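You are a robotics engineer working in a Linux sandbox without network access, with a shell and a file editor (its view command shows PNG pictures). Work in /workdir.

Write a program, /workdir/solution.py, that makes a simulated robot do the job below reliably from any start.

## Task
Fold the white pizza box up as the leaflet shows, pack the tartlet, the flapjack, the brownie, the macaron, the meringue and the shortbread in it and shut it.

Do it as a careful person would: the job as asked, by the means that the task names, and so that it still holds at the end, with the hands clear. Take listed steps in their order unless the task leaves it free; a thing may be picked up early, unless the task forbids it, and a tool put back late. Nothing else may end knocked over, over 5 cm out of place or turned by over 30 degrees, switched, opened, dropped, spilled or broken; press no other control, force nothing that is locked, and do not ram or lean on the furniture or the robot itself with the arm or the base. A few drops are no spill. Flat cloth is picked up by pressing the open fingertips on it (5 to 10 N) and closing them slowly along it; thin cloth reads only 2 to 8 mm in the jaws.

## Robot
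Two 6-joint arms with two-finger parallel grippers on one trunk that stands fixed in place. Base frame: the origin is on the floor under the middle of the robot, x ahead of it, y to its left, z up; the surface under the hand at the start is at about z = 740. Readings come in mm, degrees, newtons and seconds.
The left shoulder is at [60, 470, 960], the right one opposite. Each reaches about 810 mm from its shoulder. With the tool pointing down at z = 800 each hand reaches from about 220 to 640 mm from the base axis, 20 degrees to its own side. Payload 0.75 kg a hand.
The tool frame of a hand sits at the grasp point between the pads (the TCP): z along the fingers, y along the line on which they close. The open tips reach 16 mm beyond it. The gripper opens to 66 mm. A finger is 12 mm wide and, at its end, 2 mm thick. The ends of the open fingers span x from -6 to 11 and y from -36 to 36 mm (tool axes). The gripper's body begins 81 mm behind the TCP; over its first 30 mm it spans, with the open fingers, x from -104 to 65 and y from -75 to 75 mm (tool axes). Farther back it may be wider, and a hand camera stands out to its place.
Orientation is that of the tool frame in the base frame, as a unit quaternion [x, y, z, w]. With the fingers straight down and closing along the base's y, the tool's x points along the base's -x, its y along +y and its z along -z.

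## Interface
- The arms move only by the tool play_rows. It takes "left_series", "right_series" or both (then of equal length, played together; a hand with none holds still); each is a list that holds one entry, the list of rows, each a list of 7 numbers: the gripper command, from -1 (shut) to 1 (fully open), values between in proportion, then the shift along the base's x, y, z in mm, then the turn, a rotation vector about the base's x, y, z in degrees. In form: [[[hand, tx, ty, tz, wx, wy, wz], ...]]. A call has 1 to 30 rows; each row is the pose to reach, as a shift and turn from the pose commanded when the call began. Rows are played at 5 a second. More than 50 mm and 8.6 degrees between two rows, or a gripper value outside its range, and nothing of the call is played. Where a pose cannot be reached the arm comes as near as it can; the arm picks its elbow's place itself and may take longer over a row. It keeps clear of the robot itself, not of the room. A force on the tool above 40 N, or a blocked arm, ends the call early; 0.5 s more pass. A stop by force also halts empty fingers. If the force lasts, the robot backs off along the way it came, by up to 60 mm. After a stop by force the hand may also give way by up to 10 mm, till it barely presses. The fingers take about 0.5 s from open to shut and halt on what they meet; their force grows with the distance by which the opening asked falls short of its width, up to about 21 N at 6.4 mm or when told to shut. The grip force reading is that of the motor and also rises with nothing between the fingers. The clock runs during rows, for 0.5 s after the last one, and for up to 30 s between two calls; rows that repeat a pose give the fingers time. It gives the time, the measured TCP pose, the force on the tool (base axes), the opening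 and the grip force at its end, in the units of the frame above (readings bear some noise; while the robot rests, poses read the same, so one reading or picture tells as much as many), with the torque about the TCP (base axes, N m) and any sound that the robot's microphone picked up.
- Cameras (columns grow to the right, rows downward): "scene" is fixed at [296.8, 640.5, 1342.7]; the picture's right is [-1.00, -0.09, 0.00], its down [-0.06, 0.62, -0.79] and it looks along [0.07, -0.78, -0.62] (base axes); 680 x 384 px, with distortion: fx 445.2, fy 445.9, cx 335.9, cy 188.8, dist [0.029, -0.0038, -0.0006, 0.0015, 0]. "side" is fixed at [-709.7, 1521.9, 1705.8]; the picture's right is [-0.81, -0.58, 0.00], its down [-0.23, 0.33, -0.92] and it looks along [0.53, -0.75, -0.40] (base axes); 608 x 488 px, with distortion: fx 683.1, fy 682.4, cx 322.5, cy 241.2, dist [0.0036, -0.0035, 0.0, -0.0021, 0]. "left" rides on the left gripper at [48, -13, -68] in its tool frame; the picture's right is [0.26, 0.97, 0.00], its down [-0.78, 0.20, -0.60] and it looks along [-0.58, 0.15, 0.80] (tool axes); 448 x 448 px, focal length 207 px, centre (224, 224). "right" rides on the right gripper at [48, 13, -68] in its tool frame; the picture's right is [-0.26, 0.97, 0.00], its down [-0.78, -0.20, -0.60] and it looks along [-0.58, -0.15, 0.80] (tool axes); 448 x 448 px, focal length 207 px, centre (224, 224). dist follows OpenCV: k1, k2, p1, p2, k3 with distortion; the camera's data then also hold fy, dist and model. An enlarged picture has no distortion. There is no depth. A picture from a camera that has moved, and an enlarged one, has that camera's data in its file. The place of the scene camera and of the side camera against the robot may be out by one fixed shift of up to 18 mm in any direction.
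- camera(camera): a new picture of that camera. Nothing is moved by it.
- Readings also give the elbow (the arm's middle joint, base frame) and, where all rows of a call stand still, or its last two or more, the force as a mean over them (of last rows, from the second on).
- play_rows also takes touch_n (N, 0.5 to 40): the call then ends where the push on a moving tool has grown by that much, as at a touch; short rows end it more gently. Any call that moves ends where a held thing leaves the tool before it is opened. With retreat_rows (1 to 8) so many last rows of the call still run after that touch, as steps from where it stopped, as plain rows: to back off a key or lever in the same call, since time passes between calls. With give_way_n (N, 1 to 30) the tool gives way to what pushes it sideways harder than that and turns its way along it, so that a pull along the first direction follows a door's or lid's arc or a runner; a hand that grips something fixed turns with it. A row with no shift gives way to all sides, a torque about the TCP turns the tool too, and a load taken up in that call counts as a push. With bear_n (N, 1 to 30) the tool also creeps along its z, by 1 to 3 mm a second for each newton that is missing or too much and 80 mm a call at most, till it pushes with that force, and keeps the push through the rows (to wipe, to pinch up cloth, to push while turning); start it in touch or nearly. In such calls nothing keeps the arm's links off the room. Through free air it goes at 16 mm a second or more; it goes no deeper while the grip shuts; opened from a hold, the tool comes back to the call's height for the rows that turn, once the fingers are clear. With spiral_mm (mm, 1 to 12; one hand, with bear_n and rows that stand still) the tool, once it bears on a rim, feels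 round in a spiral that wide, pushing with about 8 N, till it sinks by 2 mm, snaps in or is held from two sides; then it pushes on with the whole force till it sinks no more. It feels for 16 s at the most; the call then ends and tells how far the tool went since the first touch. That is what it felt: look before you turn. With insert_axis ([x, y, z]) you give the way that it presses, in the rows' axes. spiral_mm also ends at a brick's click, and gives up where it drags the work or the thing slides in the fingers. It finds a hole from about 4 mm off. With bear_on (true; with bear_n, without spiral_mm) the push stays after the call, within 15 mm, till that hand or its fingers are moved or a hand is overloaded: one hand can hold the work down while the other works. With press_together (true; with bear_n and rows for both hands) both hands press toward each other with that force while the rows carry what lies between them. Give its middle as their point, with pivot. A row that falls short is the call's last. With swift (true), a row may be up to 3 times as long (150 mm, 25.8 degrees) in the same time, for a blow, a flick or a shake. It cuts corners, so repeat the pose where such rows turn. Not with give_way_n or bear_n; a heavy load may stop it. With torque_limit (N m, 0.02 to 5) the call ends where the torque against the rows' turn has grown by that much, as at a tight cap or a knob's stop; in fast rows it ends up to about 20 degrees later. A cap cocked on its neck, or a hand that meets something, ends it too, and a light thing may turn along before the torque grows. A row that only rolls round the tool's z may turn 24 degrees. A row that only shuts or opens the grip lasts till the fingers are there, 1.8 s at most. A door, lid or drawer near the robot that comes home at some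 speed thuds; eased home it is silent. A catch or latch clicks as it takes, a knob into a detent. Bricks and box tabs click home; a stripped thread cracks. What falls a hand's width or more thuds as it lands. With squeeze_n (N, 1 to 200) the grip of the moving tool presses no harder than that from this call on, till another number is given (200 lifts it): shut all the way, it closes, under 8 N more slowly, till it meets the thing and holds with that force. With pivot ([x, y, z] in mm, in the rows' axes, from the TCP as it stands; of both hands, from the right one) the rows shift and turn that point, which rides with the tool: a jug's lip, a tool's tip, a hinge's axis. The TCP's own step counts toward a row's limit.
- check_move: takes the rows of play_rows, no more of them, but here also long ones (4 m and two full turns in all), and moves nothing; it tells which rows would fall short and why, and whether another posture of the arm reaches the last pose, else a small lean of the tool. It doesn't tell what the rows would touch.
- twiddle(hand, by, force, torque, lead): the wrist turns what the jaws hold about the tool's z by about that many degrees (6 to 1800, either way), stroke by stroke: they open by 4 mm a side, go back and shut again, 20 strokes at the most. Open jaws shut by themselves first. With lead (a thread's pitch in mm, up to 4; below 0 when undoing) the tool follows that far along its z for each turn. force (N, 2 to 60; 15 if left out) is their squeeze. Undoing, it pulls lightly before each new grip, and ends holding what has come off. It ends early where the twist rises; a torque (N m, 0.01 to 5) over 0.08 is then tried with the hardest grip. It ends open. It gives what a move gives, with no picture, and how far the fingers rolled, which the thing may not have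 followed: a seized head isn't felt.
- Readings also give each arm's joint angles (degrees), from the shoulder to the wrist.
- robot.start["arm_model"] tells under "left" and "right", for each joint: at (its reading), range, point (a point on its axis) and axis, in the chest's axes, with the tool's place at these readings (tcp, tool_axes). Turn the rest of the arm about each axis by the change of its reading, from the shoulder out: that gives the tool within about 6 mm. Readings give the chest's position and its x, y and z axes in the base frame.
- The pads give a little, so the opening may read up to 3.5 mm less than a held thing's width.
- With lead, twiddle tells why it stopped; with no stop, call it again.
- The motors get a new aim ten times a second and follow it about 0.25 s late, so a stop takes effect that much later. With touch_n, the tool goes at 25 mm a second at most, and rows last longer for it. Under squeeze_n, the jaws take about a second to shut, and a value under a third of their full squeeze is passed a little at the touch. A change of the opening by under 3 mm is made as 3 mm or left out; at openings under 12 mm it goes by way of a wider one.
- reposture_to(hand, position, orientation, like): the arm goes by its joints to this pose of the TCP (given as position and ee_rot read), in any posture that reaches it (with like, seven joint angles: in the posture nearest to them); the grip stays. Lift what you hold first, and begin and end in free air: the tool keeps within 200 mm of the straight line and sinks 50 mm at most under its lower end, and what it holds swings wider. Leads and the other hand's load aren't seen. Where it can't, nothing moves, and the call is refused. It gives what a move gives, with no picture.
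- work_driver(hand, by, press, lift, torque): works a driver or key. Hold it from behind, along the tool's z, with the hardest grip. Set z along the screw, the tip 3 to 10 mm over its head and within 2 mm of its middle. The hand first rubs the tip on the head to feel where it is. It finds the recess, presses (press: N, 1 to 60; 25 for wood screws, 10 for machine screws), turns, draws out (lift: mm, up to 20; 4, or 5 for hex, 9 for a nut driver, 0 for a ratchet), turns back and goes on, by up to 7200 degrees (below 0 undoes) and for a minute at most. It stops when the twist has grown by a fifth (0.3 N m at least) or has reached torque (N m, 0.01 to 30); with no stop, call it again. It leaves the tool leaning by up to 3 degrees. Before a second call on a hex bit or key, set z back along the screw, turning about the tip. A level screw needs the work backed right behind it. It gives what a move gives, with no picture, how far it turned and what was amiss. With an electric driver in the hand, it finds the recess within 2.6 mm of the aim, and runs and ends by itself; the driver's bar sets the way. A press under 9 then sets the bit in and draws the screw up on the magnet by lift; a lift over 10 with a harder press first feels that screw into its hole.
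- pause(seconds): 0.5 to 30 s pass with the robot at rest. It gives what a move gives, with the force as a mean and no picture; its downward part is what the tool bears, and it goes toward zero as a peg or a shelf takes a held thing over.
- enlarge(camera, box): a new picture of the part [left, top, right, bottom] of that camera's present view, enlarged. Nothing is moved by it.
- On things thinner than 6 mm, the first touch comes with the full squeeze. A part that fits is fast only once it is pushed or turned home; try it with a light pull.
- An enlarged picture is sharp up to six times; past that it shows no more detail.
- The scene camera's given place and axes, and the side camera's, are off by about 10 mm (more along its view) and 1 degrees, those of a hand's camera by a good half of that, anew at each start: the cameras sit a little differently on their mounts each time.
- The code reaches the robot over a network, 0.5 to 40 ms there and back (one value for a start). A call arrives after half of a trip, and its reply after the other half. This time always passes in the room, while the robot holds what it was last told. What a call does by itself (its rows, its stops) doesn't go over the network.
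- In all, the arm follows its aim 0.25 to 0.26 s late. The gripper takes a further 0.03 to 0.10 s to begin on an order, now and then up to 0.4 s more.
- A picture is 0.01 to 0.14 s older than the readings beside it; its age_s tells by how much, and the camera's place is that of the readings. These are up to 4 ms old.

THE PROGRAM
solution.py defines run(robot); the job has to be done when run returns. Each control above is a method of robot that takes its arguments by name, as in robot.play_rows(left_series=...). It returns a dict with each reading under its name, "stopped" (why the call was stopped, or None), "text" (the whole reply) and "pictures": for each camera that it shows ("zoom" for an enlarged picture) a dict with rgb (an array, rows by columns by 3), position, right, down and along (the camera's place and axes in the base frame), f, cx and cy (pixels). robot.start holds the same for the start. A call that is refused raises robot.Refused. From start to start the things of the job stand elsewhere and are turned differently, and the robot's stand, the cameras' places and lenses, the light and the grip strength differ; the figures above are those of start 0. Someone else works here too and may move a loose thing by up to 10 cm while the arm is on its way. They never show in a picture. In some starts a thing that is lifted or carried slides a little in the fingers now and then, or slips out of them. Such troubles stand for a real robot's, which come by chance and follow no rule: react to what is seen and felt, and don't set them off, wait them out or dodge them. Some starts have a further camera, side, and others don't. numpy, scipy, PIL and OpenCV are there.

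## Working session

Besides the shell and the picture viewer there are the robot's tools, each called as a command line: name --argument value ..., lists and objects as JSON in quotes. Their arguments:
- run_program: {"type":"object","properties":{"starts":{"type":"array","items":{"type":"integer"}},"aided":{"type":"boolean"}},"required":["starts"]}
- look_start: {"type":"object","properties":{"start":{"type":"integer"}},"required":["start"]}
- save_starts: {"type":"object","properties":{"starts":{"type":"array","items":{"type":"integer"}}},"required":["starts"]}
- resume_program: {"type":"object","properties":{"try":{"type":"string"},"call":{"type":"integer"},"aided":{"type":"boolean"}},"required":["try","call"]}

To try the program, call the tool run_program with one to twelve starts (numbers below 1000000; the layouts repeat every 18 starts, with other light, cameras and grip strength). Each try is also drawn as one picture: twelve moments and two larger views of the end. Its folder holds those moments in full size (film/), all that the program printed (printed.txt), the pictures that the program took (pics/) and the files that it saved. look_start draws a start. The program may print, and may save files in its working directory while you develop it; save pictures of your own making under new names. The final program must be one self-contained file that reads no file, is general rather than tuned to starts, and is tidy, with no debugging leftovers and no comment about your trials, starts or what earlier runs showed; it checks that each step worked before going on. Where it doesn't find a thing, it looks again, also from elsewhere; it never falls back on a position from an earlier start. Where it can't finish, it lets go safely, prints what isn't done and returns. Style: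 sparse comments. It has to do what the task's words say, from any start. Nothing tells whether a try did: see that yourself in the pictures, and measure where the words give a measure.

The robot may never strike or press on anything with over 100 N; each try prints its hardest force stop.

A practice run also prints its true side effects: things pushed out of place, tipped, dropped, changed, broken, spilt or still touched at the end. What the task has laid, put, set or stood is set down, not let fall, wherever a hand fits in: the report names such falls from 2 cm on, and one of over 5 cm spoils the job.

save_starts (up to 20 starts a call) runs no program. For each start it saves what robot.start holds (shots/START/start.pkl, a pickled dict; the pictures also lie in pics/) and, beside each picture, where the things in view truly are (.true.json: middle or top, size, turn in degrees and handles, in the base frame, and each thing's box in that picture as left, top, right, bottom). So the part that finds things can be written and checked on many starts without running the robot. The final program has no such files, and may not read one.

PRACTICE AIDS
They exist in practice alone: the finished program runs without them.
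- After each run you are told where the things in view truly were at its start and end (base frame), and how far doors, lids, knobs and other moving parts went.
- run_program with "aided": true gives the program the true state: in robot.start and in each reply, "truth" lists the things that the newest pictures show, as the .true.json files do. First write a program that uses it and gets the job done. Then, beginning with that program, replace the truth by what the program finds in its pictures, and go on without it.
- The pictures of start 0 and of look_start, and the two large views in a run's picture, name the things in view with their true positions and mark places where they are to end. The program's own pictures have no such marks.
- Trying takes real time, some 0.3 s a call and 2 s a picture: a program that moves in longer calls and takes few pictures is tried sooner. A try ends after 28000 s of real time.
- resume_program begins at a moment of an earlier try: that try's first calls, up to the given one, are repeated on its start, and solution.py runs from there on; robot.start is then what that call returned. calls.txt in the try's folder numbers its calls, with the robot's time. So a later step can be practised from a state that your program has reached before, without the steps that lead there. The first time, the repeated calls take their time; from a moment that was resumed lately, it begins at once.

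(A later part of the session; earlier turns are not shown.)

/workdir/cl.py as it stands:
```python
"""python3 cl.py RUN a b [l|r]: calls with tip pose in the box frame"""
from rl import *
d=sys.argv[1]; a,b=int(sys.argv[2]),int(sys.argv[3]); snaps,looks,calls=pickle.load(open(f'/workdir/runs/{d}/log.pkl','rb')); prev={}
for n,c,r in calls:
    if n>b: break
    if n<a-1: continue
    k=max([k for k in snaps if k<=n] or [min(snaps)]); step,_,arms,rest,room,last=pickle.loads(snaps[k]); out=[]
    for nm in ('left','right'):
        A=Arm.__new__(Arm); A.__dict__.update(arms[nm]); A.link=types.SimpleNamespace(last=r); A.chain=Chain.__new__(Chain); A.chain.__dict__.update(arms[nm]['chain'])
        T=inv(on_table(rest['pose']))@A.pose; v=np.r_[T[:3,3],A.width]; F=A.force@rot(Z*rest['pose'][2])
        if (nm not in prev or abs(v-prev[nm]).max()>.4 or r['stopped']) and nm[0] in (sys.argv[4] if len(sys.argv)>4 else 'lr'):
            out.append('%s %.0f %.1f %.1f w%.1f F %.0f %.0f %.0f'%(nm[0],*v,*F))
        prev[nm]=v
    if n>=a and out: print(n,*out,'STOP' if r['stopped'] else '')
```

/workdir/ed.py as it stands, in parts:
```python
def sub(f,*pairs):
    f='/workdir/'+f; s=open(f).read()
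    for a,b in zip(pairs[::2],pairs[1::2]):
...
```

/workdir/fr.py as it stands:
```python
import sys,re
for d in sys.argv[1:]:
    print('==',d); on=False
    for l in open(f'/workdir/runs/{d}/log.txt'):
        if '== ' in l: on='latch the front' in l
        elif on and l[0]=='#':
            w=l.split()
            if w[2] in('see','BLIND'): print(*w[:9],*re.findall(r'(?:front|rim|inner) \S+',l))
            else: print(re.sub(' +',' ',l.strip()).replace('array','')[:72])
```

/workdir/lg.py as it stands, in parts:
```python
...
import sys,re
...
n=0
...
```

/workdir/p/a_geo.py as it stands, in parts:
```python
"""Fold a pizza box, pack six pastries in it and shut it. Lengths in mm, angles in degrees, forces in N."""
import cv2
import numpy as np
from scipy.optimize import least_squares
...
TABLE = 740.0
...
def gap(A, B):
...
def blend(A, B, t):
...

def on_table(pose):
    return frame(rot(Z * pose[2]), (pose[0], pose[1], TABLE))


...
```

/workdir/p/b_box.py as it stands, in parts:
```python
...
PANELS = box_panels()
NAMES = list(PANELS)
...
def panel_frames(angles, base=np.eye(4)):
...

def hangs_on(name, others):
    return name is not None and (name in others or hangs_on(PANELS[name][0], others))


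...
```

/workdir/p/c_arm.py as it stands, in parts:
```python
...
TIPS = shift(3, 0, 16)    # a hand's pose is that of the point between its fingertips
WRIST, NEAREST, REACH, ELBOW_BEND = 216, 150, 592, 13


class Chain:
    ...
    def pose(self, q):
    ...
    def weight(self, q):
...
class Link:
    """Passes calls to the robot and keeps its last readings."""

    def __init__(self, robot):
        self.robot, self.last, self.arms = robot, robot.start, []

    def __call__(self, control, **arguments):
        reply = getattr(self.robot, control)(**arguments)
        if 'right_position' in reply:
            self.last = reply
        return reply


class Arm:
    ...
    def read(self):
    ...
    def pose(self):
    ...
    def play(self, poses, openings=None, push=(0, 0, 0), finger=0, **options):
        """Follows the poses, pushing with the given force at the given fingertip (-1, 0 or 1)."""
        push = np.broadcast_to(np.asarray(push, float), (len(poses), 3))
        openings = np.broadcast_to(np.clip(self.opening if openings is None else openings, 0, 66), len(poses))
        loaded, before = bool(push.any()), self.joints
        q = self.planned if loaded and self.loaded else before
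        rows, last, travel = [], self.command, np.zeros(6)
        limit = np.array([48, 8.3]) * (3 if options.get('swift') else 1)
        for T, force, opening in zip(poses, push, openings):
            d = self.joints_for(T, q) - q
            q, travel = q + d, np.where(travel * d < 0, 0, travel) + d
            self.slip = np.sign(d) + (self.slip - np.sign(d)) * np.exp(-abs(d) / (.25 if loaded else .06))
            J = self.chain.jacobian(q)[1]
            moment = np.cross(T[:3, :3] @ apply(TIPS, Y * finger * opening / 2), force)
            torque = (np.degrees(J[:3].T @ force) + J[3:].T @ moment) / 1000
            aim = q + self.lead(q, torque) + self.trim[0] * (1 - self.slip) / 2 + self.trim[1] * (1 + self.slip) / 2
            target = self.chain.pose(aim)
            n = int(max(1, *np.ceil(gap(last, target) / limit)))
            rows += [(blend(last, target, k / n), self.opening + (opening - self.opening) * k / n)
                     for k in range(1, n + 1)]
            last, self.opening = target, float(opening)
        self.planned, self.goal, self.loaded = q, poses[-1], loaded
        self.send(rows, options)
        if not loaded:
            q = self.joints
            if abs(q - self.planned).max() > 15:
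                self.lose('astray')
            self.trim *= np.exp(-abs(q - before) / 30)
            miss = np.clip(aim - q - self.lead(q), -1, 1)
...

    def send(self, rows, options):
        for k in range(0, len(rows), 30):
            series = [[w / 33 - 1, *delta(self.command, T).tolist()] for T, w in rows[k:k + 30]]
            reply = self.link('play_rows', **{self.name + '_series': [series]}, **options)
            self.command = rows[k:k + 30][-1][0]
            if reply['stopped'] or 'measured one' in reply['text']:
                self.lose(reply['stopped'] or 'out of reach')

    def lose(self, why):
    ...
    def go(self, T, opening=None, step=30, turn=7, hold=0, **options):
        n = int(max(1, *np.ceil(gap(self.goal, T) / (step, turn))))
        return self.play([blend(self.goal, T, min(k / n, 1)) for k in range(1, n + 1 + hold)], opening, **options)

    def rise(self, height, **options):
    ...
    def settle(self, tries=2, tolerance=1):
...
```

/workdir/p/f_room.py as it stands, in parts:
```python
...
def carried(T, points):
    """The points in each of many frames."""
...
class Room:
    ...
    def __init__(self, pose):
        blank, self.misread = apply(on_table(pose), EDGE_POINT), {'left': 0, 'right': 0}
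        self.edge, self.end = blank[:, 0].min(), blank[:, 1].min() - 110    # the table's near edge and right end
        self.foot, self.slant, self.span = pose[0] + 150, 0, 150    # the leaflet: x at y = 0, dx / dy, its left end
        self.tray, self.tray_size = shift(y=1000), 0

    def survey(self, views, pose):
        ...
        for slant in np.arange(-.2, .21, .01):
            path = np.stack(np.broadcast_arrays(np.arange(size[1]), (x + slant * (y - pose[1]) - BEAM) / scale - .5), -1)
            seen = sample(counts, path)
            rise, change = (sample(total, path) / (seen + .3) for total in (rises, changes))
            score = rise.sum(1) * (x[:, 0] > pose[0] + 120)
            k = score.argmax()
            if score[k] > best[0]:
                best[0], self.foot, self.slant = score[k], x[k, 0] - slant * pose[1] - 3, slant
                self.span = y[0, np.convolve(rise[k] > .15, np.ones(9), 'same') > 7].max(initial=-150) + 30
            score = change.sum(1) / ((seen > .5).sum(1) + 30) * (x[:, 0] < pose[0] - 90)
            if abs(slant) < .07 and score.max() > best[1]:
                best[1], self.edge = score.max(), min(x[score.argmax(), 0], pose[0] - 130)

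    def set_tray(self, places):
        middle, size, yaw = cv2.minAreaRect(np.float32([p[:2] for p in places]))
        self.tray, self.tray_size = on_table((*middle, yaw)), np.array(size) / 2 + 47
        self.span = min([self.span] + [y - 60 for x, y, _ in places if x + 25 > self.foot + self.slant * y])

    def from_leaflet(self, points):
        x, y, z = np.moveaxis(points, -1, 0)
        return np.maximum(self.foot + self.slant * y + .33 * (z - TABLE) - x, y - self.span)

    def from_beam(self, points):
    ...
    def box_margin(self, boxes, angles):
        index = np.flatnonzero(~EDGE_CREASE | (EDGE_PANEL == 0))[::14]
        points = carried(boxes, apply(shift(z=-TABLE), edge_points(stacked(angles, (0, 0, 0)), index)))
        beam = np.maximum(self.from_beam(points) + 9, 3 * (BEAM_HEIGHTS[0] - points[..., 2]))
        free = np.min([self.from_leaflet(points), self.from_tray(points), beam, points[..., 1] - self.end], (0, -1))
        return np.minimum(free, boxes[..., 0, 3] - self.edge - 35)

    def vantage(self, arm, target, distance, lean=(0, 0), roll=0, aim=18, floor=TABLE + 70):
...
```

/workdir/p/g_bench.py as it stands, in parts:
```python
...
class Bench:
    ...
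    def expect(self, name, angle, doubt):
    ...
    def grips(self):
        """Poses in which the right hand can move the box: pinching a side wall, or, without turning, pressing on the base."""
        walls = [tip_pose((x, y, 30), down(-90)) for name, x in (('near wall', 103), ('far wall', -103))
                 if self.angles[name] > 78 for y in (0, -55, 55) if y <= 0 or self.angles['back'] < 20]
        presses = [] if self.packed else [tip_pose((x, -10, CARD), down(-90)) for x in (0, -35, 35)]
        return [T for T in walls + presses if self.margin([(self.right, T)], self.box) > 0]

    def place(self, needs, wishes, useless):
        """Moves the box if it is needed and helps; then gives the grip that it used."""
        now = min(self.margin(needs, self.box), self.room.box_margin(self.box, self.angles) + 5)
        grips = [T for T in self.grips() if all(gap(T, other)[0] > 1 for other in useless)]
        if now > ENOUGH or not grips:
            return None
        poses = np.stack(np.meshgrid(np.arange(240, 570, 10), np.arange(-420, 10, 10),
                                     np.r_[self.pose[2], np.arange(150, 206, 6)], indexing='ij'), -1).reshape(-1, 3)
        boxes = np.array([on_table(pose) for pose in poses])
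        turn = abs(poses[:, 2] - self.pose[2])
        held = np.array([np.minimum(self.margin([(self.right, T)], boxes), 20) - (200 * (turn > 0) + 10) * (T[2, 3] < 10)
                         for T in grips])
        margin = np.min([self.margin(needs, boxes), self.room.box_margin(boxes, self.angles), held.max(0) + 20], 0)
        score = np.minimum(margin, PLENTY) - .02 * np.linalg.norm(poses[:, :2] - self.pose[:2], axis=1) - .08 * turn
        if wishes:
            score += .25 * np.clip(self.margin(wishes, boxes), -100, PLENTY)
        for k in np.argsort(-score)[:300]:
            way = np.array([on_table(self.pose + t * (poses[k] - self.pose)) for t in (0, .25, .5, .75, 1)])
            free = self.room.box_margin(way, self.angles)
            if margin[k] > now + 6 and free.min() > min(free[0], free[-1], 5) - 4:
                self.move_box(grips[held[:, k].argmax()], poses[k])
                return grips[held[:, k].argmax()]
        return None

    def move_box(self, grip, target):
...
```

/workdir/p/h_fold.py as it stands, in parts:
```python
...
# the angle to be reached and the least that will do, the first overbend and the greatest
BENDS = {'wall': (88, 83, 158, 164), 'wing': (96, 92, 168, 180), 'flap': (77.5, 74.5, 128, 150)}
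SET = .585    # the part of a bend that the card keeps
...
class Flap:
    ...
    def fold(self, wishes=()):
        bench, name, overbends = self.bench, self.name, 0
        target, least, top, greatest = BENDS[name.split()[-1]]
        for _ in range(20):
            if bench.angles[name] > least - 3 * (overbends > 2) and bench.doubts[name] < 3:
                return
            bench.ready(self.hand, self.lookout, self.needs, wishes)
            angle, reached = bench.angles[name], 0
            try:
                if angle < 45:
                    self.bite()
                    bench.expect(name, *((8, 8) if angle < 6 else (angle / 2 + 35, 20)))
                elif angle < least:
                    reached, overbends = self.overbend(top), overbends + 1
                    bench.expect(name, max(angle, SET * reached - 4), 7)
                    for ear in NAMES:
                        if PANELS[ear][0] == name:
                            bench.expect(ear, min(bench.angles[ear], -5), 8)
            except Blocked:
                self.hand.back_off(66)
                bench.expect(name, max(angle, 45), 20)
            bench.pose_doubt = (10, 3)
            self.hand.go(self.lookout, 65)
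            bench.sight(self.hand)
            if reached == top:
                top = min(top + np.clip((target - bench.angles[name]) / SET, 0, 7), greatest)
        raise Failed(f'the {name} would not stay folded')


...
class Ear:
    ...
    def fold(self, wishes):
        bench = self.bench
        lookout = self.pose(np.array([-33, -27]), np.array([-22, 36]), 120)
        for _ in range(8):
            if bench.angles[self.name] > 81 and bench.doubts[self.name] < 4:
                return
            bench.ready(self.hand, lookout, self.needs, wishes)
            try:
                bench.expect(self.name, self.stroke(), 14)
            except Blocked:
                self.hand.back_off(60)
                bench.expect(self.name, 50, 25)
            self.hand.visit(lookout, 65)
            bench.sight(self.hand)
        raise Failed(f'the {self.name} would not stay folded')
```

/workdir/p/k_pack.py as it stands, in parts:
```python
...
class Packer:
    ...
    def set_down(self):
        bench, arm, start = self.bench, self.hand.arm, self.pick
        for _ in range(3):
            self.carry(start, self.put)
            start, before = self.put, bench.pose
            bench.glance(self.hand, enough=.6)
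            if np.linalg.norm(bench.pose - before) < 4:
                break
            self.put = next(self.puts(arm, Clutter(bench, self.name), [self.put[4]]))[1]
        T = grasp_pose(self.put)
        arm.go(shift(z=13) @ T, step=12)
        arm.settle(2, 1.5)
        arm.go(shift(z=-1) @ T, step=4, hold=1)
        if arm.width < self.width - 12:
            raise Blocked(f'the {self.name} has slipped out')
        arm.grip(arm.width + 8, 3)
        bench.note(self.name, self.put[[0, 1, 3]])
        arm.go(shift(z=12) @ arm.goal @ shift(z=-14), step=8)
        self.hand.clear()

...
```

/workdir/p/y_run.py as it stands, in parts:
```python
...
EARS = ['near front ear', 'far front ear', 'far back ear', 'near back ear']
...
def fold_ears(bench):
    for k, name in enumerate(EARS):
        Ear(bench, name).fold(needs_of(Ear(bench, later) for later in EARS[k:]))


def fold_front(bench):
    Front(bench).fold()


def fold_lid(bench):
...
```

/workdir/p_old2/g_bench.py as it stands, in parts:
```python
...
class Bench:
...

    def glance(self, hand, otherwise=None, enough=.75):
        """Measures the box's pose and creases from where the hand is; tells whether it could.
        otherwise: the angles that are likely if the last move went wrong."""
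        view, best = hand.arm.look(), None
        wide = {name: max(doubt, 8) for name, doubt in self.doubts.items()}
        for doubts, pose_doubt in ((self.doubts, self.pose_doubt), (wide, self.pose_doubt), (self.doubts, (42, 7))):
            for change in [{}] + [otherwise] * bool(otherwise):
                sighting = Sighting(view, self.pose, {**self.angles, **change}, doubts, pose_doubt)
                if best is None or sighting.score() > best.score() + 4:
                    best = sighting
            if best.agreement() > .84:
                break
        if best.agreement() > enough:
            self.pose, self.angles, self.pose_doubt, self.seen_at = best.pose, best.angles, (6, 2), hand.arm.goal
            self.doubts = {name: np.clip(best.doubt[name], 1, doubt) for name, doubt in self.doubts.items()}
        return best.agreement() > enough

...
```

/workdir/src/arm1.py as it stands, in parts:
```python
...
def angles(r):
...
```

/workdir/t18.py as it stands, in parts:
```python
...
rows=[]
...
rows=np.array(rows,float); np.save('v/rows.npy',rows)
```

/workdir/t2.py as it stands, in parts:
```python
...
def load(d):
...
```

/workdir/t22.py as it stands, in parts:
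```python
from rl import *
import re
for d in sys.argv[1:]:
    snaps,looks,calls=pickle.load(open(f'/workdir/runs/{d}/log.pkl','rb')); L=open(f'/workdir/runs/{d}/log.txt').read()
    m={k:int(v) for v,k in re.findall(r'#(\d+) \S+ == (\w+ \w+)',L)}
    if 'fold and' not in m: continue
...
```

```bash
cd /workdir; python3 - <<'E'
import pickle,glob,collections
for d in sorted(glob.glob('runs/091_*')):
    s,l,calls=pickle.load(open(d+'/log.pkl','rb'))
    pt=0
    for n,c,r in calls:
        if r['stopped']: print(d[5:],n,'dt %.1f'%(r['time']-pt),r['stopped'][:150])
        pt=r['time']
E
grep -n -i -B0 -A0 "left the\|leaves" runs/091_start7*/calls.txt | head -5; head -c 600 runs/091_start72/calls.txt; ls runs/091_start72 runs/091_start72/pics | head -20
```

```text
091_start13 237 dt 1.7 stopped in row 4 (right hand): the held thing left the tool; the commanded pose is now the measured one
091_start72 178 dt 1.9 stopped in row 4 (right hand): the held thing left the tool; the commanded pose is now the measured one
091_start72 624 dt 1.7 stopped in row 2 (left hand): the held thing left the tool; the commanded pose is now the measured one
091_start72 653 dt 1.6 stopped in row 2 (left hand): the held thing left the tool; the commanded pose is now the measured one
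091_start72 682 dt 1.3 stopped in row 2 (left hand): the held thing left the tool; the commanded pose is now the measured one
091_start72 710 dt 1.5 stopped in row 2 (left hand): the held thing left the tool; the commanded pose is now the measured one
091_start72 741 dt 1.5 stopped in row 1 (left hand): the held thing left the tool; the commanded pose is now the measured one
091_start74 219 dt 1.2 stopped in row 1 (right hand): the held thing left the tool; the commanded pose is now the measured one
091_start74 475 dt 1.3 stopped in row 1 (left hand): the held thing left the tool; the commanded pose is now the measured one
091_start74 595 dt 1.6 stopped in row 2 (left hand): the held thing left the tool; the commanded pose is now the measured one
091_start74 636 dt 2.0 stopped in row 2 (left hand): the held thing left the tool; the commanded pose is now the measured one
091_start74 637 dt 1.0 stopped in row 1 (left hand): the held thing left the tool; the commanded pose is now the measured one
091_start75 590 dt 1.6 stopped in row 2 (left hand): the held thing left the tool; the commanded pose is now the measured one
091_start75 650 dt 1.3 stopped in row 2 (left hand): the held thing left the tool; the commanded pose is now the measured one
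091_start75 679 dt 1.7 stopped in row 2 (left hand): the held thing left the tool; the commanded pose is now the measured one
091_start75 720 dt 1.3 stopped in row 2 (left hand): the held thing left the tool; the commanded pose is now the measured one
091_start75 749 dt 1.3 stopped in row 2 (left hand): the held thing left the tool; the commanded pose is now the measured one
091_start76 156 dt 2.3 stopped in row 4 (right hand): the held thing left the tool; the commanded pose is now the measured one
091_start76 179 dt 1.8 stopped in row 4 (right hand): the held thing left the tool; the commanded pose is now the measured one
091_start76 525 dt 1.8 stopped in row 2 (left hand): the held thing left the tool; the commanded pose is now the measured one
091_start76 568 dt 1.6 stopped in row 2 (left hand): the held thing left the tool; the commanded pose is now the measured one
091_start76 646 dt 1.3 stopped in row 2 (left hand): the held thing left the tool; the commanded pose is now the measured one
091_start76 766 dt 1.5 stopped in row 2 (left hand): the held thing left the tool; the commanded pose is now the measured one
091_start82 153 dt 1.0 stopped in row 1 (right hand): the held thing left the tool; the commanded pose is now the measured one
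091_start82 194 dt 0.9 stopped in row 3 (right hand): the force on the tool passed its limit at 40 N (the readings are from after the stop); the commanded pose is now the me
091_start82 216 dt 0.8 stopped in row 2 (right hand): the force on the tool passed its limit at 40 N (the readings are from after the stop); the commanded pose is now the me
091_start82 358 dt 1.2 stopped in row 2 (right hand): the held thing left the tool; the commanded pose is now the measured one
091_start82 382 dt 1.6 stopped in row 4 (right hand): the held thing left the tool; the commanded pose is now the measured one
091_start82 405 dt 1.6 stopped in row 4 (right hand): the held thing left the tool; the commanded pose is now the measured one
091_start82 746 dt 1.5 stopped in row 2 (left hand): the held thing left the tool; the commanded pose is now the measured one
091_start82 789 dt 1.6 stopped in row 2 (left hand): the held thing left the tool; the commanded pose is now the measured one
091_start82 933 dt 1.5 stopped in row 2 (left hand): the held thing left the tool; the commanded pose is now the measured one
091_start86 530 dt 1.7 stopped in row 1 (left hand): the held thing left the tool; the commanded pose is now the measured one
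091_start86 562 dt 2.0 stopped in row 1 (left hand): the held thing left the tool; the commanded pose is now the measured one
091_start88 130 dt 3.1 stopped in row 9 (right hand): the held thing left the tool; the commanded pose is now the measured one
091_start88 143 dt 1.1 stopped in row 3 (right hand): the force on the tool passed its limit at 45 N (the readings are from after the stop); the commanded pose is now the me
091_start88 182 dt 1.9 stopped in row 5 (right hand): the held thing left the tool; the commanded pose is now the measured one
091_start88 198 dt 2.1 stopped in row 8 (right hand): the force on the tool passed its limit at 40 N (the readings are from after the stop); the commanded pose is now the me
091_start88 577 dt 1.7 stopped in row 2 (left hand): the held thing left the tool; the commanded pose is now the measured one
1 1.0 s pause
2 1.8 s reposture_to
3 2.9 s play_rows
4 4.0 s reposture_to
5 5.3 s play_rows
6 6.5 s pause
7 6.5 s camera
8 8.2 s play_rows
9 9.4 s pause
10 9.4 s camera
11 10.9 s play_rows
12 12.1 s pause
13 12.1 s camera
14 13.8 s play_rows
15 15.0 s pause
16 15.0 s camera
17 16.3 s play_rows
18 17.5 s pause
19 17.5 s camera
20 19.2 s play_rows
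21 20.4 s pause
22 20.4 s camera
23 22.1 s play_rows
24 23.3 s pause
25 23.3 s camera
26 26.0 s play_rows
27 27.2 s pause
28 27.2 s camera
29 29.2 s play_rows
30 30.9 s play_rows
31 32.1 s pause
32 32.1 s camera
33 33.5 s play_rows
34 34.7 s pause
35 3runs/091_start72:
calls.txt
film
film.png
log.pkl
log.txt
pics
printed.txt
solution.py

runs/091_start72/pics:
000_left.json
000_left.png
000_right.json
000_right.png
000_scene.json
000_scene.png
000_side.json
000_side.png
008_right.json
```

```bash
cd /workdir; python3 fr.py 091_start13 091_start88 091_start72 091_start75 | cut -c1-130 | head -120
```

```text
== 091_start13
#412 596s MOVE [ 417. -354. 180.] -> [ 310. -230. 174.] grip [-103. 0. 3
#424 614s see l 313 -230 175 d3 0.92/162*
#436 628s meet_edge 11 -98.7 lev -0.8
#442 639s meet_edge 8 -97.7 lev 0.2
#446 643s meet_edge 11 -98.6 lev -0.8
#452 654s meet_edge 8 -92.7 lev -0.1
#456 662s lift
#462 668s see l 312 -232 175 d2 0.91/132* front 32(32) rim 5(9) inner 5(1)?
#462 668s MOVE [ 312. -232. 175.] -> [ 360. -140. 162.] grip [-103. 0. 3
#474 686s see l 363 -149 163 d10 0.89/129 rim 2(9) inner 2(1)
#496 713s roll_over (([9.9, 7.5]), ([-1.4, -0.7]))
#512 732s latch False
#516 737s see l 362 -151 163 d3 0.84/138* front 55(52) rim 43(36)? inner 60(70)?
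#535 761s roll_over (([11.6, 9.5]), ([-3.6, -1.1]))
#548 776s ['heard: click, click']
#551 780s latch False
#555 785s see l 362 -155 163 d5 0.72/129* front 69(90) rim 38(78)? inner 70(101)?
#574 810s roll_over (([8.7, 9.4]), ([1.4, 2. ]))
#589 828s latch False
#593 833s see l 356 -159 163 d7 0.73/127* front 69(90) rim 37(75)? inner 71(104)?
#612 857s roll_over (([ 8.4, 10.4]), ([1.8, 1.9]))
#628 876s latch False
#632 881s see l 351 -161 163 d5 0.79/88* front 90(90) rim 68(72)? inner 123(106)?
== 091_start88
#463 677s MOVE [ 384. -239. 177.] -> [ 300. -240. 177.] grip [-103. 0. 3
#475 694s see l 301 -240 176 d1 0.90/162*
#487 708s meet_edge 11 -97.5 lev -2.3
#493 719s meet_edge 8 -96.9 lev -1.8
#497 724s meet_edge 11 -97.2 lev -2.5
#503 735s meet_edge 8 -84.2 lev -1.7
#507 742s lift
#513 748s see l 300 -241 176 d1 0.92/135* front 34(34) rim 5(8) inner 3(1)?
#513 748s MOVE [ 300. -241. 176.] -> [ 370. -150. 174.] grip [-103. 0. 3
#525 767s see l 370 -151 174 d1 0.89/131 rim 4(8) inner 0(1)
#546 793s roll_over (([21.9, 11.6]), ([-12. , -7.4]))
#560 809s see l 366 -144 174 d8 0.90/159* front 62(51) rim 39(54) inner 46(37)?
#577 831s STOP stopped in row 2 (left hand): the held thing left the too
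#590 845s see l 371 -152 173 d9 0.71/98* front 90(90) rim 68(73)? inner 124(106)?
== 091_start72
#468 653s see l 406 -192 182 d0 0.87/171
#480 666s meet_edge 11 -98.9 lev -1.2
#486 678s meet_edge 8 -86.7 lev -0.4
#490 685s lift
#496 691s see l 407 -193 182 d2 0.87/149* front 35(34) rim 5(8) inner 2(1)?
#496 691s MOVE [ 407. -193. 182.] -> [ 370. -120. 162.] grip [103. -55. 
#509 711s see l 372 -118 162 d3 0.87/147 rim 3(8) inner -0(1)
#531 739s roll_over (([12.4, 7.7]), ([-2.9, -1.9]))
#545 755s see l 371 -112 163 d6 0.82/163* front 60(52) inner 53(58)?
#564 778s roll_over (([18. , 11.6]), ([-9.4, -2.9]))
#578 794s see l 374 -117 162 d5 0.68/170* front 52(52) rim 38(46) inner 67(59)?
#597 818s roll_over (([11.5, 9. ]), ([-2.6, -2.2]))
#611 834s see l 372 -119 163 d2 0.69/159* front 54(52) rim 38(46) inner 69(63)?
#624 854s STOP stopped in row 2 (left hand): the held thing left the too
#637 867s see l 373 -126 163 d8 0.71/155* front 52(52) rim 38(46) inner 70(63)?
#653 888s STOP stopped in row 2 (left hand): the held thing left the too
#666 901s see l 373 -134 163 d8 0.78/140* front 52(52) rim 38(46) inner 70(63)?
#682 922s STOP stopped in row 2 (left hand): the held thing left the too
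#695 936s see l 372 -143 163 d9 0.74/149* front 52(52) rim 38(46) inner 70(63)?
#710 957s STOP stopped in row 2 (left hand): the held thing left the too
#723 970s see l 369 -150 164 d7 0.73/147* front 52(52) rim 38(46) inner 70(63)?
#741 994s STOP stopped in row 1 (left hand): the held thing left the too
#754 1007s see l 369 -158 164 d8 0.72/160* front 52(52) rim 42(46)? inner 66(63)?
#754 1007s MOVE [ 369. -158. 164.] -> [ 370. -120. 162.] grip [103. -55.
#767 1027s see l 371 -124 161 d4 0.70/177* rim 41(46) inner 68(63)?
#786 1051s roll_over (([9.1, 7.3]), ([-1.5, -0.4]))
#796 1063s ['heard: click, click']
#800 1068s latch True
#804 1073s see l 369 -126 161 d3 0.74/129* front 73(90) rim 37(80)? inner 69(99)?
#804 1073s EXC Traceback (most recent call last):
== 091_start75
#425 619s MOVE [ 428. -191. 177.] -> [ 370. -130. 168.] grip [103. -55. 
#436 635s see l 368 -128 168 d3 0.90/169
#448 649s meet_edge 11 -99.6 lev -0.2
#454 660s meet_edge 8 -97.4 lev 0.6
#458 664s meet_edge 11 -98.5 lev -0.0
#464 675s meet_edge 8 -85.5 lev 0.6
#468 683s lift
#474 689s see l 367 -131 169 d3 0.92/133* front 34(34) rim 5(14) inner 10(1)?
#495 715s roll_over (([32. , 53.5]), ([-12., -12.]))
#509 731s see l 368 -136 168 d5 0.76/136* front 56(56)? rim 39(43)? inner 69(2)?
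#528 755s roll_over (([27., 14.]), ([-12., -12.]))
#542 771s see l 365 -133 169 d4 0.87/155* front 63(56) inner 50(56)?
#560 794s roll_over (([16.9, 11.7]), ([-7.2, -4.4]))
#574 810s see l 368 -139 169 d6 0.79/135* front 54(56) rim 38(47) inner 70(59)?
#590 832s STOP stopped in row 2 (left hand): the held thing left the too
#603 845s see l 365 -144 169 d6 0.78/134* front 56(56)? rim 40(47)? inner 66(59)?
#622 869s roll_over (([12.2, 9.4]), ([-3., -2.]))
#636 886s see l 365 -148 169 d3 0.79/137* front 54(56) rim 38(47) inner 71(60)?
#650 906s STOP stopped in row 2 (left hand): the held thing left the too
#663 920s see l 364 -154 169 d6 0.78/134* front 54(56) rim 38(47) inner 71(60)?
#679 941s STOP stopped in row 2 (left hand): the held thing left the too
#692 954s see l 363 -161 170 d7 0.79/133* front 54(56) rim 38(47) inner 71(60)?
#692 954s MOVE [ 363. -161. 170.] -> [ 360. -130. 162.] grip [-103. 0. 3
#705 973s see l 367 -140 164 d12 0.78/140* front 55(56) rim 42(47)? inner 66(60)?
#720 993s STOP stopped in row 2 (left hand): the held thing left the too
#733 1006s see l 367 -144 164 d4 0.78/134* front 55(56) rim 38(47) inner 70(60)?
#749 1028s STOP stopped in row 2 (left hand): the held thing left the to
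#762 1042s see l 365 -145 164 d3 0.78/132* front 59(56)? rim 42(47)? inner 61(60)?
#762 1042s EXC Traceback (most recent call last):
```

```bash
cd /workdir; python3 lg.py 091_start13 "crease the wings" -a | cut -c1-150 | head -90
```

```text
#632 881s == crease the wings and the flap 14:27
#637 888s see r 350 -158 163 d3 0.86/140 nbea 90(86)
#642 894s feel far wing level -0.5 skew 0.3
#655 912s bite far wing tilt 25 w 0.0 x -26.1 extra 10
#660 919s see r 358 -159 162 d8 0.88/178 nbea 90(86) fwi 21(12)?
#670 934s bite far wing tilt 48 w 35.0 x -22.8 extra 5
#675 941s see r 350 -155 161 d9 0.87/152 nbea 90(86) fwi 33(28)
#684 958s bite far wing tilt 48 w 3.0 x -15.3 extra 11
#689 966s see r 351 -155 160 d1 0.85/119 nbea 90(86) fwi 71(70)
#700 987s overbend far wing top 168 168
#703 989s see r 350 -154 160 d1 0.78/139* nbea 90(86) fwi 106(98)
#703 989s MOVE [ 350. -154. 160.] -> [ 370. -140. 192.] grip [-103. 0. 30.]
#713 1005s see r 376 -141 192 d6 0.94/59* nbea 90(86)?
#717 1010s feel flap level -0.1 skew 0.4
#729 1026s bite flap tilt 25 w 48.3 x -12.4 extra 4
#734 1032s see r 377 -138 192 d3 0.96/88 nbea 90(86) flap 16(15)?
#743 1046s bite flap tilt 38 w 36.1 x -6.2 extra 3
#748 1052s see r 376 -130 191 d8 0.95/90 nbea 90(86) flap 25(27)?
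#757 1066s bite flap tilt 38 w 30.0 x -5.3 extra 1
#762 1073s see r 375 -123 191 d7 0.94/67 nbea 90(86) flap 38(38)?
#772 1089s bite flap tilt 38 w 2.7 x -5.2 extra 3
#777 1096s see r 374 -120 191 d3 0.92/46 nbea 90(86) flap 68(66)
#787 1114s overbend flap top 128 128
#790 1117s see r 373 -120 191 d1 0.87/46 nbea 90(86) flap 70(73)
#801 1136s overbend flap top 135 135
#804 1138s see r 373 -121 191 d0 0.91/39 nbea 90(86) flap 76(75)
#807 1142s see r 372 -120 191 d1 0.83/162* nbea 90(86)
#812 1148s feel near wing level -0.5 skew -0.1
#825 1164s bite near wing tilt 25 w 44.8 x -9.2 extra 6
#830 1170s see r 372 -120 191 d0 0.85/186 nbea 90(86) nwi 21(14)?
#840 1186s bite near wing tilt 48 w 36.5 x -10.1 extra -0
#845 1193s see r 376 -119 192 d4 0.86/189 nbea 89(86) nwi 28(31)?
#854 1208s bite near wing tilt 48 w 3.4 x -4.5 extra 2
#859 1215s see r 375 -119 191 d2 0.78/148* nbea 89(86) nwi 68(68)
#870 1237s overbend near wing top 168 168
#873 1239s see r 375 -119 191 d1 0.76/194* fwi 94(97) nwi 114(96)
#873 1239s == raise the back wall and the lid 14:37
#877 1244s see r 376 -119 191 d2 0.86/53* flap 70(75) nwi 113(96)
#892 1273s lift_by_flap 
#895 1276s see r 375 -120 191 d1 0.77/149* nwi 115(96) back 8(-0) lid -1(5)
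#903 1304s push_upright 
#910 1314s see l 375 -120 191 d1 0.73/260* nwi 114(96) back 39(-0)? lid 0(11)?
#910 1314s == pack the pastries 14:39
#911 1317s MOVE [ 375. -120. 191.] -> [320. -90. 180.] grip [-103. 0. 30.]
#924 1338s see l 323 -92 181 d3 0.78/221* flap 84(70)? nwi 113(96) back 37(30)? lid 4(11)?
#930 1349s take tartlet True l w48.6 pick [535. 112.5 744. -30. 20. 0. ] true [531. 110. 753. 102.]
#934 1356s see l 320 -91 181 d4 0.85/46* flap 84(70)? nwi 113(96)? back 35(30)? lid 6(11)?
#940 1363s set_down tartlet put [ 368.1 -109.4 742.8 -59.4 20. 0. ]
#948 1374s take flapjack True l w31.2 pick [522.5 196.5 744. 6. 25. 0. ] true [ 521. 192. 753. -174.]
#952 1382s BLIND l 312 -123 185 d34 0.44/15* flap 84(70) nwi 113(96) back 36(30) lid 5(11)?
#958 1389s set_down flapjack put [ 299.7 -142. 742.8 -88.8 25. 0. ]
#966 1400s take brownie True l w38.4 pick [446.5 100.5 744. -80. 0. 0. ] true [446. 101. 754. 100.]
#970 1406s BLIND l 322 -89 181 d3 0.56/91* flap 84(70)? nwi 106(96) back 38(30)? lid 7(11)?
#976 1414s set_down brownie put [276.5 -34.5 742.8 -88.8 0. 0. ]
#984 1426s take macaron True l w41.4 pick [435. 183. 744. -45. 0. 0.] true [437. 182. 754. 105.]
#988 1431s see l 321 -79 181 d11 0.65/91* fbea 75(84)? fwi 113(97) flap 84(70)? nwi 113(96)? back 35(30)? lid 6(11)?
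#992 1436s see l 321 -81 180 d2 0.70/34* fbea 75(84) fwi 113(97) flap 84(70) nwi 113(96) back 34(30) lid 7(11)?
#999 1444s set_down macaron put [362.1 -24.7 742.8 -89.1 0. 0. ]
#1005 1454s take meringue True l w42.2 pick [362.5 89. 744. -45. 5. 0. ] true [ 364. 89. 754. -168.]
#1009 1460s see l 323 -83 181 d3 0.68/49* fbea 75(84)? nbea 82(87)? fwi 113(97)? flap 84(70)? nwi 115(96) back 36(30)? lid 9(11)?
#1016 1468s set_down meringue put [ 272.9 -75.5 742.8 -104.6 5. 0. ]
#1024 1480s take shortbread True l w25.5 pick [350.5 171. 744. 6. 5. 0. ] true [ 350. 171. 752. -175.]
#1028 1487s BLIND l 321 -78 180 d6 0.52/10* fbea 75(84) nbea 82(87) fwi 113(97) flap 84(70) nwi 115(96) back 36(31) lid 10(11)?
#1035 1495s set_down shortbread put [322.2 -65. 742.8 -88.8 5. 0. ]
#1038 1498s check_packed {'ta': ([-46, 28, -181], [-2.0, 1.0, 12.0, 73.0]), 'fl': ([22, 57, -89], [-1.0, -1.0, 12.0, 91.0]), 'br': ([46, -51, -183], [
#1038 1498s == shut the lid 14:44
#1042 1502s see l 324 -93 181 d10 0.85/205* fbea 77(84)? fwi 103(97) flap 96(70)? nwi 113(96) back 34(31)? lid 12(11)?
#1054 1523s lower 
#1057 1526s see l 325 -93 181 d0 0.84/155 fbea 77(90) nbea 86(90) fwi 103(97) flap 96(70) nwi 113(96) lid 70(69)
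#1069 1541s tuck [ 0.1 -149.8 96.1]
#1075 1559s press_home 
#1079 1564s see l 324 -94 181 d1 0.79/140* fbea 77(90) nbea 86(90) fwi 103(97) flap 91(87)? nwi 113(96) back 91(88) lid 88(93)
#1081 1569s end {'front': 89.7, 'rim': 72.0, 'inner': 106.8, 'nfea': 89.6, 'ffea': 89.6, 'nwa': 88.4, 'fwa': 89.3, 'back': 88.3, 'nbea': 89.5, 'lid': 
```

```bash
cd /workdir; python3 cl.py 091_start72 622 626; echo; python3 lg.py 091_start88 "raise the side" "fold the ears" -a | cut -c1-120; python3 cl.py 091_start88 139 144 r;  python3 cl.py 091_start88 193 199 r
```

```text
622 l 51 -88.1 39.0 w48.7 F 3 -4 3 
623 l 54 -86.0 32.8 w48.4 F 2 -3 3 
624 l 54 -86.8 25.5 w45.6 F 0 0 1 r -13 49.0 6.4 w60.2 F 1 2 6 STOP
626 r -15 55.7 58.3 w59.9 F -1 -1 -2 

#61 66s == raise the side walls 14:00
#62 68s MOVE [ 373. -226. 182.] -> [ 330. -250. 182.1] grip [ 0. -10. 2.8]
#66 73s see r 373 -225 182 d1 0.96/98
#75 82s see r 328 -248 183 d3 0.96/112
#79 87s feel far wall level -0.2 skew 0.1
#91 103s bite far wall tilt 25 w 50.7 x -47.6 extra 11
#96 109s see r 317 -244 180 d12 0.96/147 fwa 13(11)
#106 125s bite far wall tilt 48 w 43.4 x -28.1 extra 2
#111 132s see r 302 -242 179 d15 0.96/143 fwa 28(28)
#121 148s bite far wall tilt 48 w 32.8 x -11.4 extra 0
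#126 155s see r 292 -244 178 d10 0.93/91 fwa 48(47)
#130 162s STOP stopped in row 9 (right hand): the held thing left the tool; the commanded pose is now the
#137 169s see r 275 -246 178 d18 0.94/85 fwa 48(48)
#143 178s STOP stopped in row 3 (right hand): the force on the tool passed its limit at 45 N (the reading
#150 186s see r 255 -246 177 d20 0.94/82 fwa 48(48)
#150 186s MOVE [ 255. -246. 177.] -> [ 330. -250. 177.4] grip [-35. -10. 2.8]
#159 197s see r 331 -248 177 d2 0.95/104
#170 217s overbend far wall top 158 138
#173 219s see r 314 -253 178 d17 0.92/71 fwa 57(57) ffea 1(0) fbea -5(0)?
#182 236s STOP stopped in row 5 (right hand): the held thing left the tool; the commanded pose is now the
#189 244s see r 288 -253 179 d26 0.93/60* fwa 77(78) fbea -6(-0)?
#198 261s STOP stopped in row 8 (right hand): the force on the tool passed its limit at 40 N (the reading
#205 268s see r 276 -256 180 d12 0.87/60 fwa 85(85) ffea 1(-6) fbea -6(-6)?
#205 268s MOVE [ 276. -256. 180.] -> [ 400. -240. 174.] grip [-103. 55. 30.]
#215 284s see r 401 -237 173 d4 0.93/115 ffea 1(-6) fbea -10(-6)?
#220 290s feel near wall level -0.7 skew -0.1
#233 306s bite near wall tilt 25 w 52.6 x -7.4 extra 2
#238 312s see r 403 -237 173 d3 0.93/123 ffea 1(-6) fbea -10(-6)? nwa 15(12)?
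#248 327s bite near wall tilt 48 w 44.2 x -4.5 extra 2
#253 334s see r 409 -239 172 d6 0.92/129 ffea 1(-6) fbea -9(-6)? nwa 28(30)?
#263 350s bite near wall tilt 48 w 38.9 x -1.0 extra 1
#268 356s see r 411 -238 172 d2 0.92/104 ffea 1(-6) fbea -9(-6)? nwa 39(39)?
#278 372s bite near wall tilt 48 w 2.8 x -2.4 extra 1
#283 379s see r 413 -238 172 d2 0.88/92 ffea 1(-6) fbea -9(-6)? nwa 72(72)
#294 399s overbend near wall top 158 158
#297 402s see r 416 -239 172 d3 0.85/91 ffea 1(-6) fbea -10(-6) nwa 81(82) nfea 0(-1) nbea -5(-1)?
#308 421s overbend near wall top 164 164
#311 424s see r 418 -238 171 d2 0.87/102 ffea 1(-6) fbea -9(-6) nwa 86(87) nfea -9(-9) nbea -5(-10)?
139 r -95 22.7 15.5 w66.1 F 1 0 1 
140 r -95 23.3 15.5 w66.1 F -0 -0 -2 
141 r -94 24.7 10.9 w65.5 F 2 0 27 
142 r -82 28.7 15.7 w37.5 F -7 0 17 
143 r -80 28.8 16.8 w42.3 F 1 0 0 STOP
144 r -86 28.2 23.9 w65.0 F 0 3 9 
193 r -63 20.1 11.0 w65.0 F 3 1 26 
194 r -51 20.2 16.9 w47.3 F -4 -3 15 
195 r -47 22.2 12.2 w32.2 F -3 0 20 
196 r -45 22.1 11.0 w20.2 F -8 -3 20 
197 r -69 23.0 9.6 w19.9 F -6 -4 16 
198 r -77 23.9 16.7 w44.2 F 1 3 7 STOP
199 r -83 22.3 23.2 w64.7 F -1 2 12 
```

```bash
cd /workdir; cp -r p p_old3; cat > /tmp/e.py <<'E'
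from ed import sub
sub('p/a_geo.py','import cv2\n','import re\n\nimport cv2\n',
'''def on_table(pose):''','''def steps(A, B, limit):
    """Poses from A on to B, at most so many mm and degrees apart."""
    n = int(max(1, *np.ceil(gap(A, B) / limit)))
    return [blend(A, B, k / n) for k in range(1, n + 1)]


def on_table(pose):''')
sub('p/c_arm.py',
'''WRIST, NEAREST, REACH, ELBOW_BEND = 216, 150, 592, 13
''','''WRIST, NEAREST, REACH, ELBOW_BEND = 216, 150, 592, 13
ROW = np.array([48, 8.3])
''',
'''    """Passes calls to the robot and keeps its last readings."""''','''    """Passes calls to the robot, keeps its last readings and counts the clicks that it hears."""''',
'''self.robot, self.last, self.arms = robot, robot.start, []''','''self.robot, self.last, self.arms, self.clicks = robot, robot.start, [], 0''',
'''            self.last = reply
''','''            self.last = reply
        self.clicks += reply['text'].count('click')
''',
'''        limit = np.array([48, 8.3]) * (3 if options.get('swift') else 1)
''','',
'''            n = int(max(1, *np.ceil(gap(last, target) / limit)))
            rows += [(blend(last, target, k / n), self.opening + (opening - self.opening) * k / n)
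                     for k in range(1, n + 1)]
''','''            way = steps(last, target, ROW * (3 if options.get('swift') else 1))
            rows += zip(way, np.linspace(self.opening, opening, len(way) + 1)[1:].tolist())
''',
'''    def send(self, rows, options):''','''    def send(self, rows, options, slips=6):''',
'''            if reply['stopped'] or 'measured one' in reply['text']:
                self.lose(reply['stopped'] or 'out of reach')
''','''            slip = re.search(r'row (\\d+).*left the tool', reply['stopped'] or '')
            if slip and slips and self.opening > 0:
                return self.go_on(rows[k + max(int(slip[1]), 1) - 1:] or rows[-1:], options, slips - 1)
            if reply['stopped'] or 'measured one' in reply['text']:
                self.lose(reply['stopped'] or 'out of reach')

    def go_on(self, rows, options, slips):
        """Card that slides out between open fingers stops a call too, which drops both arms' commanded poses."""
        work = [(arm, [(arm.command, arm.opening)], {}) for arm in self.link.arms if arm is not self and arm.loaded]
        for arm in self.link.arms:
            arm.command, arm.synced = arm.read(), False
        for arm, ((first, opening), *rest), options in work + [(self, rows, options)]:
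            arm.send([(T, opening) for T in steps(arm.command, first, (15, 5))] + rest, options, slips)
''',
'''        n = int(max(1, *np.ceil(gap(self.goal, T) / (step, turn))))
        return self.play([blend(self.goal, T, min(k / n, 1)) for k in range(1, n + 1 + hold)], opening, **options)
''','''        return self.play(steps(self.goal, T, (step, turn)) + [T] * hold, opening, **options)
''')
sub('p/b_box.py','''def hangs_on(''','''def centre_of_mass(angles):
    frames = panel_frames(angles)
    moments = {name: cv2.moments(np.float32(PANELS[name][3])) for name in NAMES}
    total = sum(frames[name] @ (m['m10'], m['m01'], 0, m['m00']) for name, m in moments.items())
    return total[:3] / total[3]


def hangs_on(''')
sub('p/f_room.py',
'''        self.foot, self.slant, self.span = pose[0] + 150, 0, 150    # the leaflet: x at y = 0, dx / dy, its left end
''','''        self.foot, self.slant = pose[0] + 150, 0    # the leaflet: x at y = 0, and dx / dy
        self.left_end, self.right_end = 150, -1000
''',
'''                self.span = y[0, np.convolve(rise[k] > .15, np.ones(9), 'same') > 7].max(initial=-150) + 30
''','''                along = y[0, np.convolve(rise[k] > .15, np.ones(9), 'same') > 7]
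                self.left_end = along.max(initial=-150) + 30
                self.right_end = min(along.min(initial=0) - 40, self.left_end - 500)
''',
'''        self.span = min([self.span] + [y - 60''','''        self.left_end = min([self.left_end] + [y - 60''',
'''        return np.maximum(self.foot + self.slant * y + .33 * (z - TABLE) - x, y - self.span)
''','''        before = self.foot + self.slant * y + .33 * (z - TABLE) - x
        return np.max([before, y - self.left_end, np.minimum(self.right_end - y, before + 110)], 0)
''',
'''        return np.minimum(free, boxes[..., 0, 3] - self.edge - 35)
''','''        weight = carried(boxes, np.array([(0, 0, 0), centre_of_mass(angles)]))
        return np.minimum(free, weight[..., 0].min(-1) - self.edge - 40)
''')
sub('p/g_bench.py','free.min() > min(free[0], free[-1], 5) - 4','free.min() > min(free[0], 4) - 3',
'if self.angles[name] > 78 for y','if self.angles[name] > 72 for y')
sub('p/h_fold.py',"'wall': (88, 83, 158, 164)","'wall': (89, 84, 162, 168)",
'''            if bench.angles[name] > least - 3 * (overbends > 2) and bench.doubts[name] < 3:
                return
''','''            if bench.angles[name] > least - 3 * (overbends > 2) and bench.doubts[name] < 3:
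                return bench.settle({} if 'wall' in name else {name: min(bench.angles[name], target)})
''',
'''            if bench.angles[self.name] > 81 and bench.doubts[self.name] < 4:
                return
''','''            if bench.angles[self.name] > 81 and bench.doubts[self.name] < 4:
                return bench.settle({self.name: min(bench.angles[self.name], 88)})
''')
sub('p/k_pack.py','enough=.6)','enough=.75)')
sub('p/y_run.py','''for later in EARS[k:]))
''','''for later in EARS[k:]))
    for name, side in (('near wall', 1), ('far wall', -1)):    # the ears have pushed these outward: a pinch rights them
        grips = [T for T in bench.grips() if side * T[0, 3] > 100]
        if grips:
            bench.move_box(grips[0], bench.pose)
            bench.expect(name, 87, 3)
''')
E
python3 /tmp/e.py; grep -n "span" p/f_room.py mp.py dry.py | head; cat mp.py; ls rooms.pkl; cat off.py rl.py lib.py | head -60
```

```text
mp.py:16:        print(d,kk,r['pose'].round(),'box margin %.0f'%room_.box_margin(on_table(r['pose']),r['angles']),{x:np.round(room[x],2) for x in('edge','foot','slant','span','end')})
dry.py:74:    x=apply(b.box,EDGE_POINT)[:,0]; b.room.foot,b.room.edge=ROOM.get(n,(x.max()+25,x.min()-20)); b.room.span=60
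"""python3 mp.py RUN[:CALL] ...: mosaic of the calibration views with the room's limits, and the box at the call"""
from rl import *
ims=[]
for a in sys.argv[1:]:
    d,*n=a.split(':'); R=loadrun(d); snaps=pickle.load(open(f'/workdir/runs/{d}/log.pkl','rb'))[0]
    k=min(k for k in snaps if pickle.loads(snaps[k])[0]>=1); _,_,arms,rest,room,_=pickle.loads(snaps[k])
    room_=Room.__new__(Room); room_.__dict__.update(room)
    corner,size,scale=np.array([60,-900]),(350,640),2; st=[]
    for c in [c for c in R if c<k][1:]:
        rgb,seen=mkview(R[c]).from_above(corner,size,scale,TABLE); st.append(np.where(seen[...,None],np.float32(rgb),np.nan))
    im=np.uint8(np.nan_to_num(np.nanmedian(st,0))).copy()
    cells=corner+(np.indices(size).transpose(1,2,0)+.5)*scale; P=np.concatenate([cells,np.full(size+(1,),TABLE)],-1)
    for f,col in((room_.from_leaflet(P),(255,0,0)),(room_.from_tray(P),(0,0,255)),(P[...,0]-room_.edge,(255,0,255)),(P[...,0]-184,(255,255,0)),(P[...,1]-room_.end,(0,255,255))): im[abs(f)<1.1]=col
    for kk,col in [(k,(0,255,0))]+[(max(c for c in snaps if c<=int(x)),(255,128,0)) for x in n]:
        r=pickle.loads(snaps[kk])[3]; p=edge_points(stacked(r['angles'],r['pose']),slice(None)); ij=np.clip(((p[:,:2]-corner)/scale).astype(int),0,np.array(size)-1); im[ij[:,0],ij[:,1]]=col
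        print(d,kk,r['pose'].round(),'box margin %.0f'%room_.box_margin(on_table(r['pose']),r['angles']),{x:np.round(room[x],2) for x in('edge','foot','slant','span','end')})
    im=im[::-1,::-1].copy(); cv2.putText(im,a,(5,15),0,.5,(255,255,0)); ims.append(im)
sheet(ims,2)
import pickle,glob,sys,time,types,importlib
import numpy as np, cv2
from PIL import Image
np.set_printoptions(suppress=True,linewidth=200,precision=1)
src=''.join(open(f).read() for f in sorted(glob.glob('/workdir/'+__import__('os').environ.get('P','p')+'/[a-y]_*.py')))
open('/workdir/lib.py','w').write(src)
from lib import *
class FakeRobot:
    def __init__(s,start): s.start=start
def draw(s,scale=1):
    im=s.view.rgb.copy(); im=(255*(im/255.)**.7).astype(np.uint8); im[s.view.hidden>.5,0]+=30
    if scale!=1: im=cv2.resize(im,None,fx=scale,fy=scale,interpolation=cv2.INTER_CUBIC)
    i,uv,n,ei,w=visible_edges(s.view,s.camera,stacked(s.angles,s.pose),NAMES)
    if len(i):
        a,b=s.view.find_edges(uv,n,2,either=ei)
        for u,ok in zip(uv,(abs(a)<1.3)&(b>.045)): cv2.circle(im,tuple(((u+.5)*scale).astype(int)),1,(0,200,0) if ok else (255,0,0),-1)
    return im
def sheet(ims,cols,size=None,out='/workdir/v/m.png'):
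    if size: ims=[cv2.resize(i,(size,int(size*i.shape[0]/i.shape[1])),interpolation=cv2.INTER_AREA) for i in ims]
    ims=ims+[ims[0]*0]*(-len(ims)%cols)
    Image.fromarray(np.vstack([np.hstack(ims[i:i+cols]) for i in range(0,len(ims),cols)])).save(out)
TP=np.load('/workdir/truepose.npy'); TP[:,2]=np.degrees(TP[:,2])%360
"""replay helpers for logged runs"""
from off import *
import os
def loadrun(d):
    d='/workdir/runs/'+d; snaps,looks,calls=pickle.load(open(d+'/log.pkl','rb')); out={}
    files=sorted([f for f in glob.glob(d+'/pics/*.png') if not os.path.basename(f).startswith('000') and f[-8:] in('left.png','ight.png')],key=lambda f:int(os.path.basename(f).split('_')[0]))[-len(looks):]
    for f,(n,name,q,w,truth,things) in zip(files,looks):
        if n-1 not in snaps: continue
        step,_,arms,rest,room,last=pickle.loads(snaps[n-1])
        out[n]=types.SimpleNamespace(n=n,name=name,step=step,arms=arms,rest=rest,room=room,last=last,truth=truth,things=things,dir=d,file=f)
    return out
def mkview(o):
    link=types.SimpleNamespace(last=o.last,arms=[])
    for nm in (('left' if o.name=='right' else 'right'),o.name):
        a=Arm.__new__(Arm); a.__dict__.update(o.arms[nm]); a.link=link; link.arms.append(a)
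        a.chain=Chain.__new__(Chain); a.chain.__dict__.update(o.arms[nm]['chain'])
    f=o.file; assert f.endswith(o.name+'.png')
    import json; j=json.load(open(f[:-3]+'json'))
    return View(a,dict(rgb=np.array(Image.open(f).convert('RGB')),f=j['f'],cx=j['cx'],cy=j['cy']))
"""Fold a pizza box, pack six pastries in it and shut it. Lengths in mm, angles in degrees, forces in N."""
import cv2
import numpy as np
from scipy.optimize import least_squares
from scipy.spatial.transform import Rotation

X, Y, Z = np.eye(3)
TABLE = 740.0


class Failed(Exception):
    pass


class Blocked(Exception):
    pass


# ---------------------------------------------------------------- geometryls: cannot access 'rooms.pkl': No such file or directory
```

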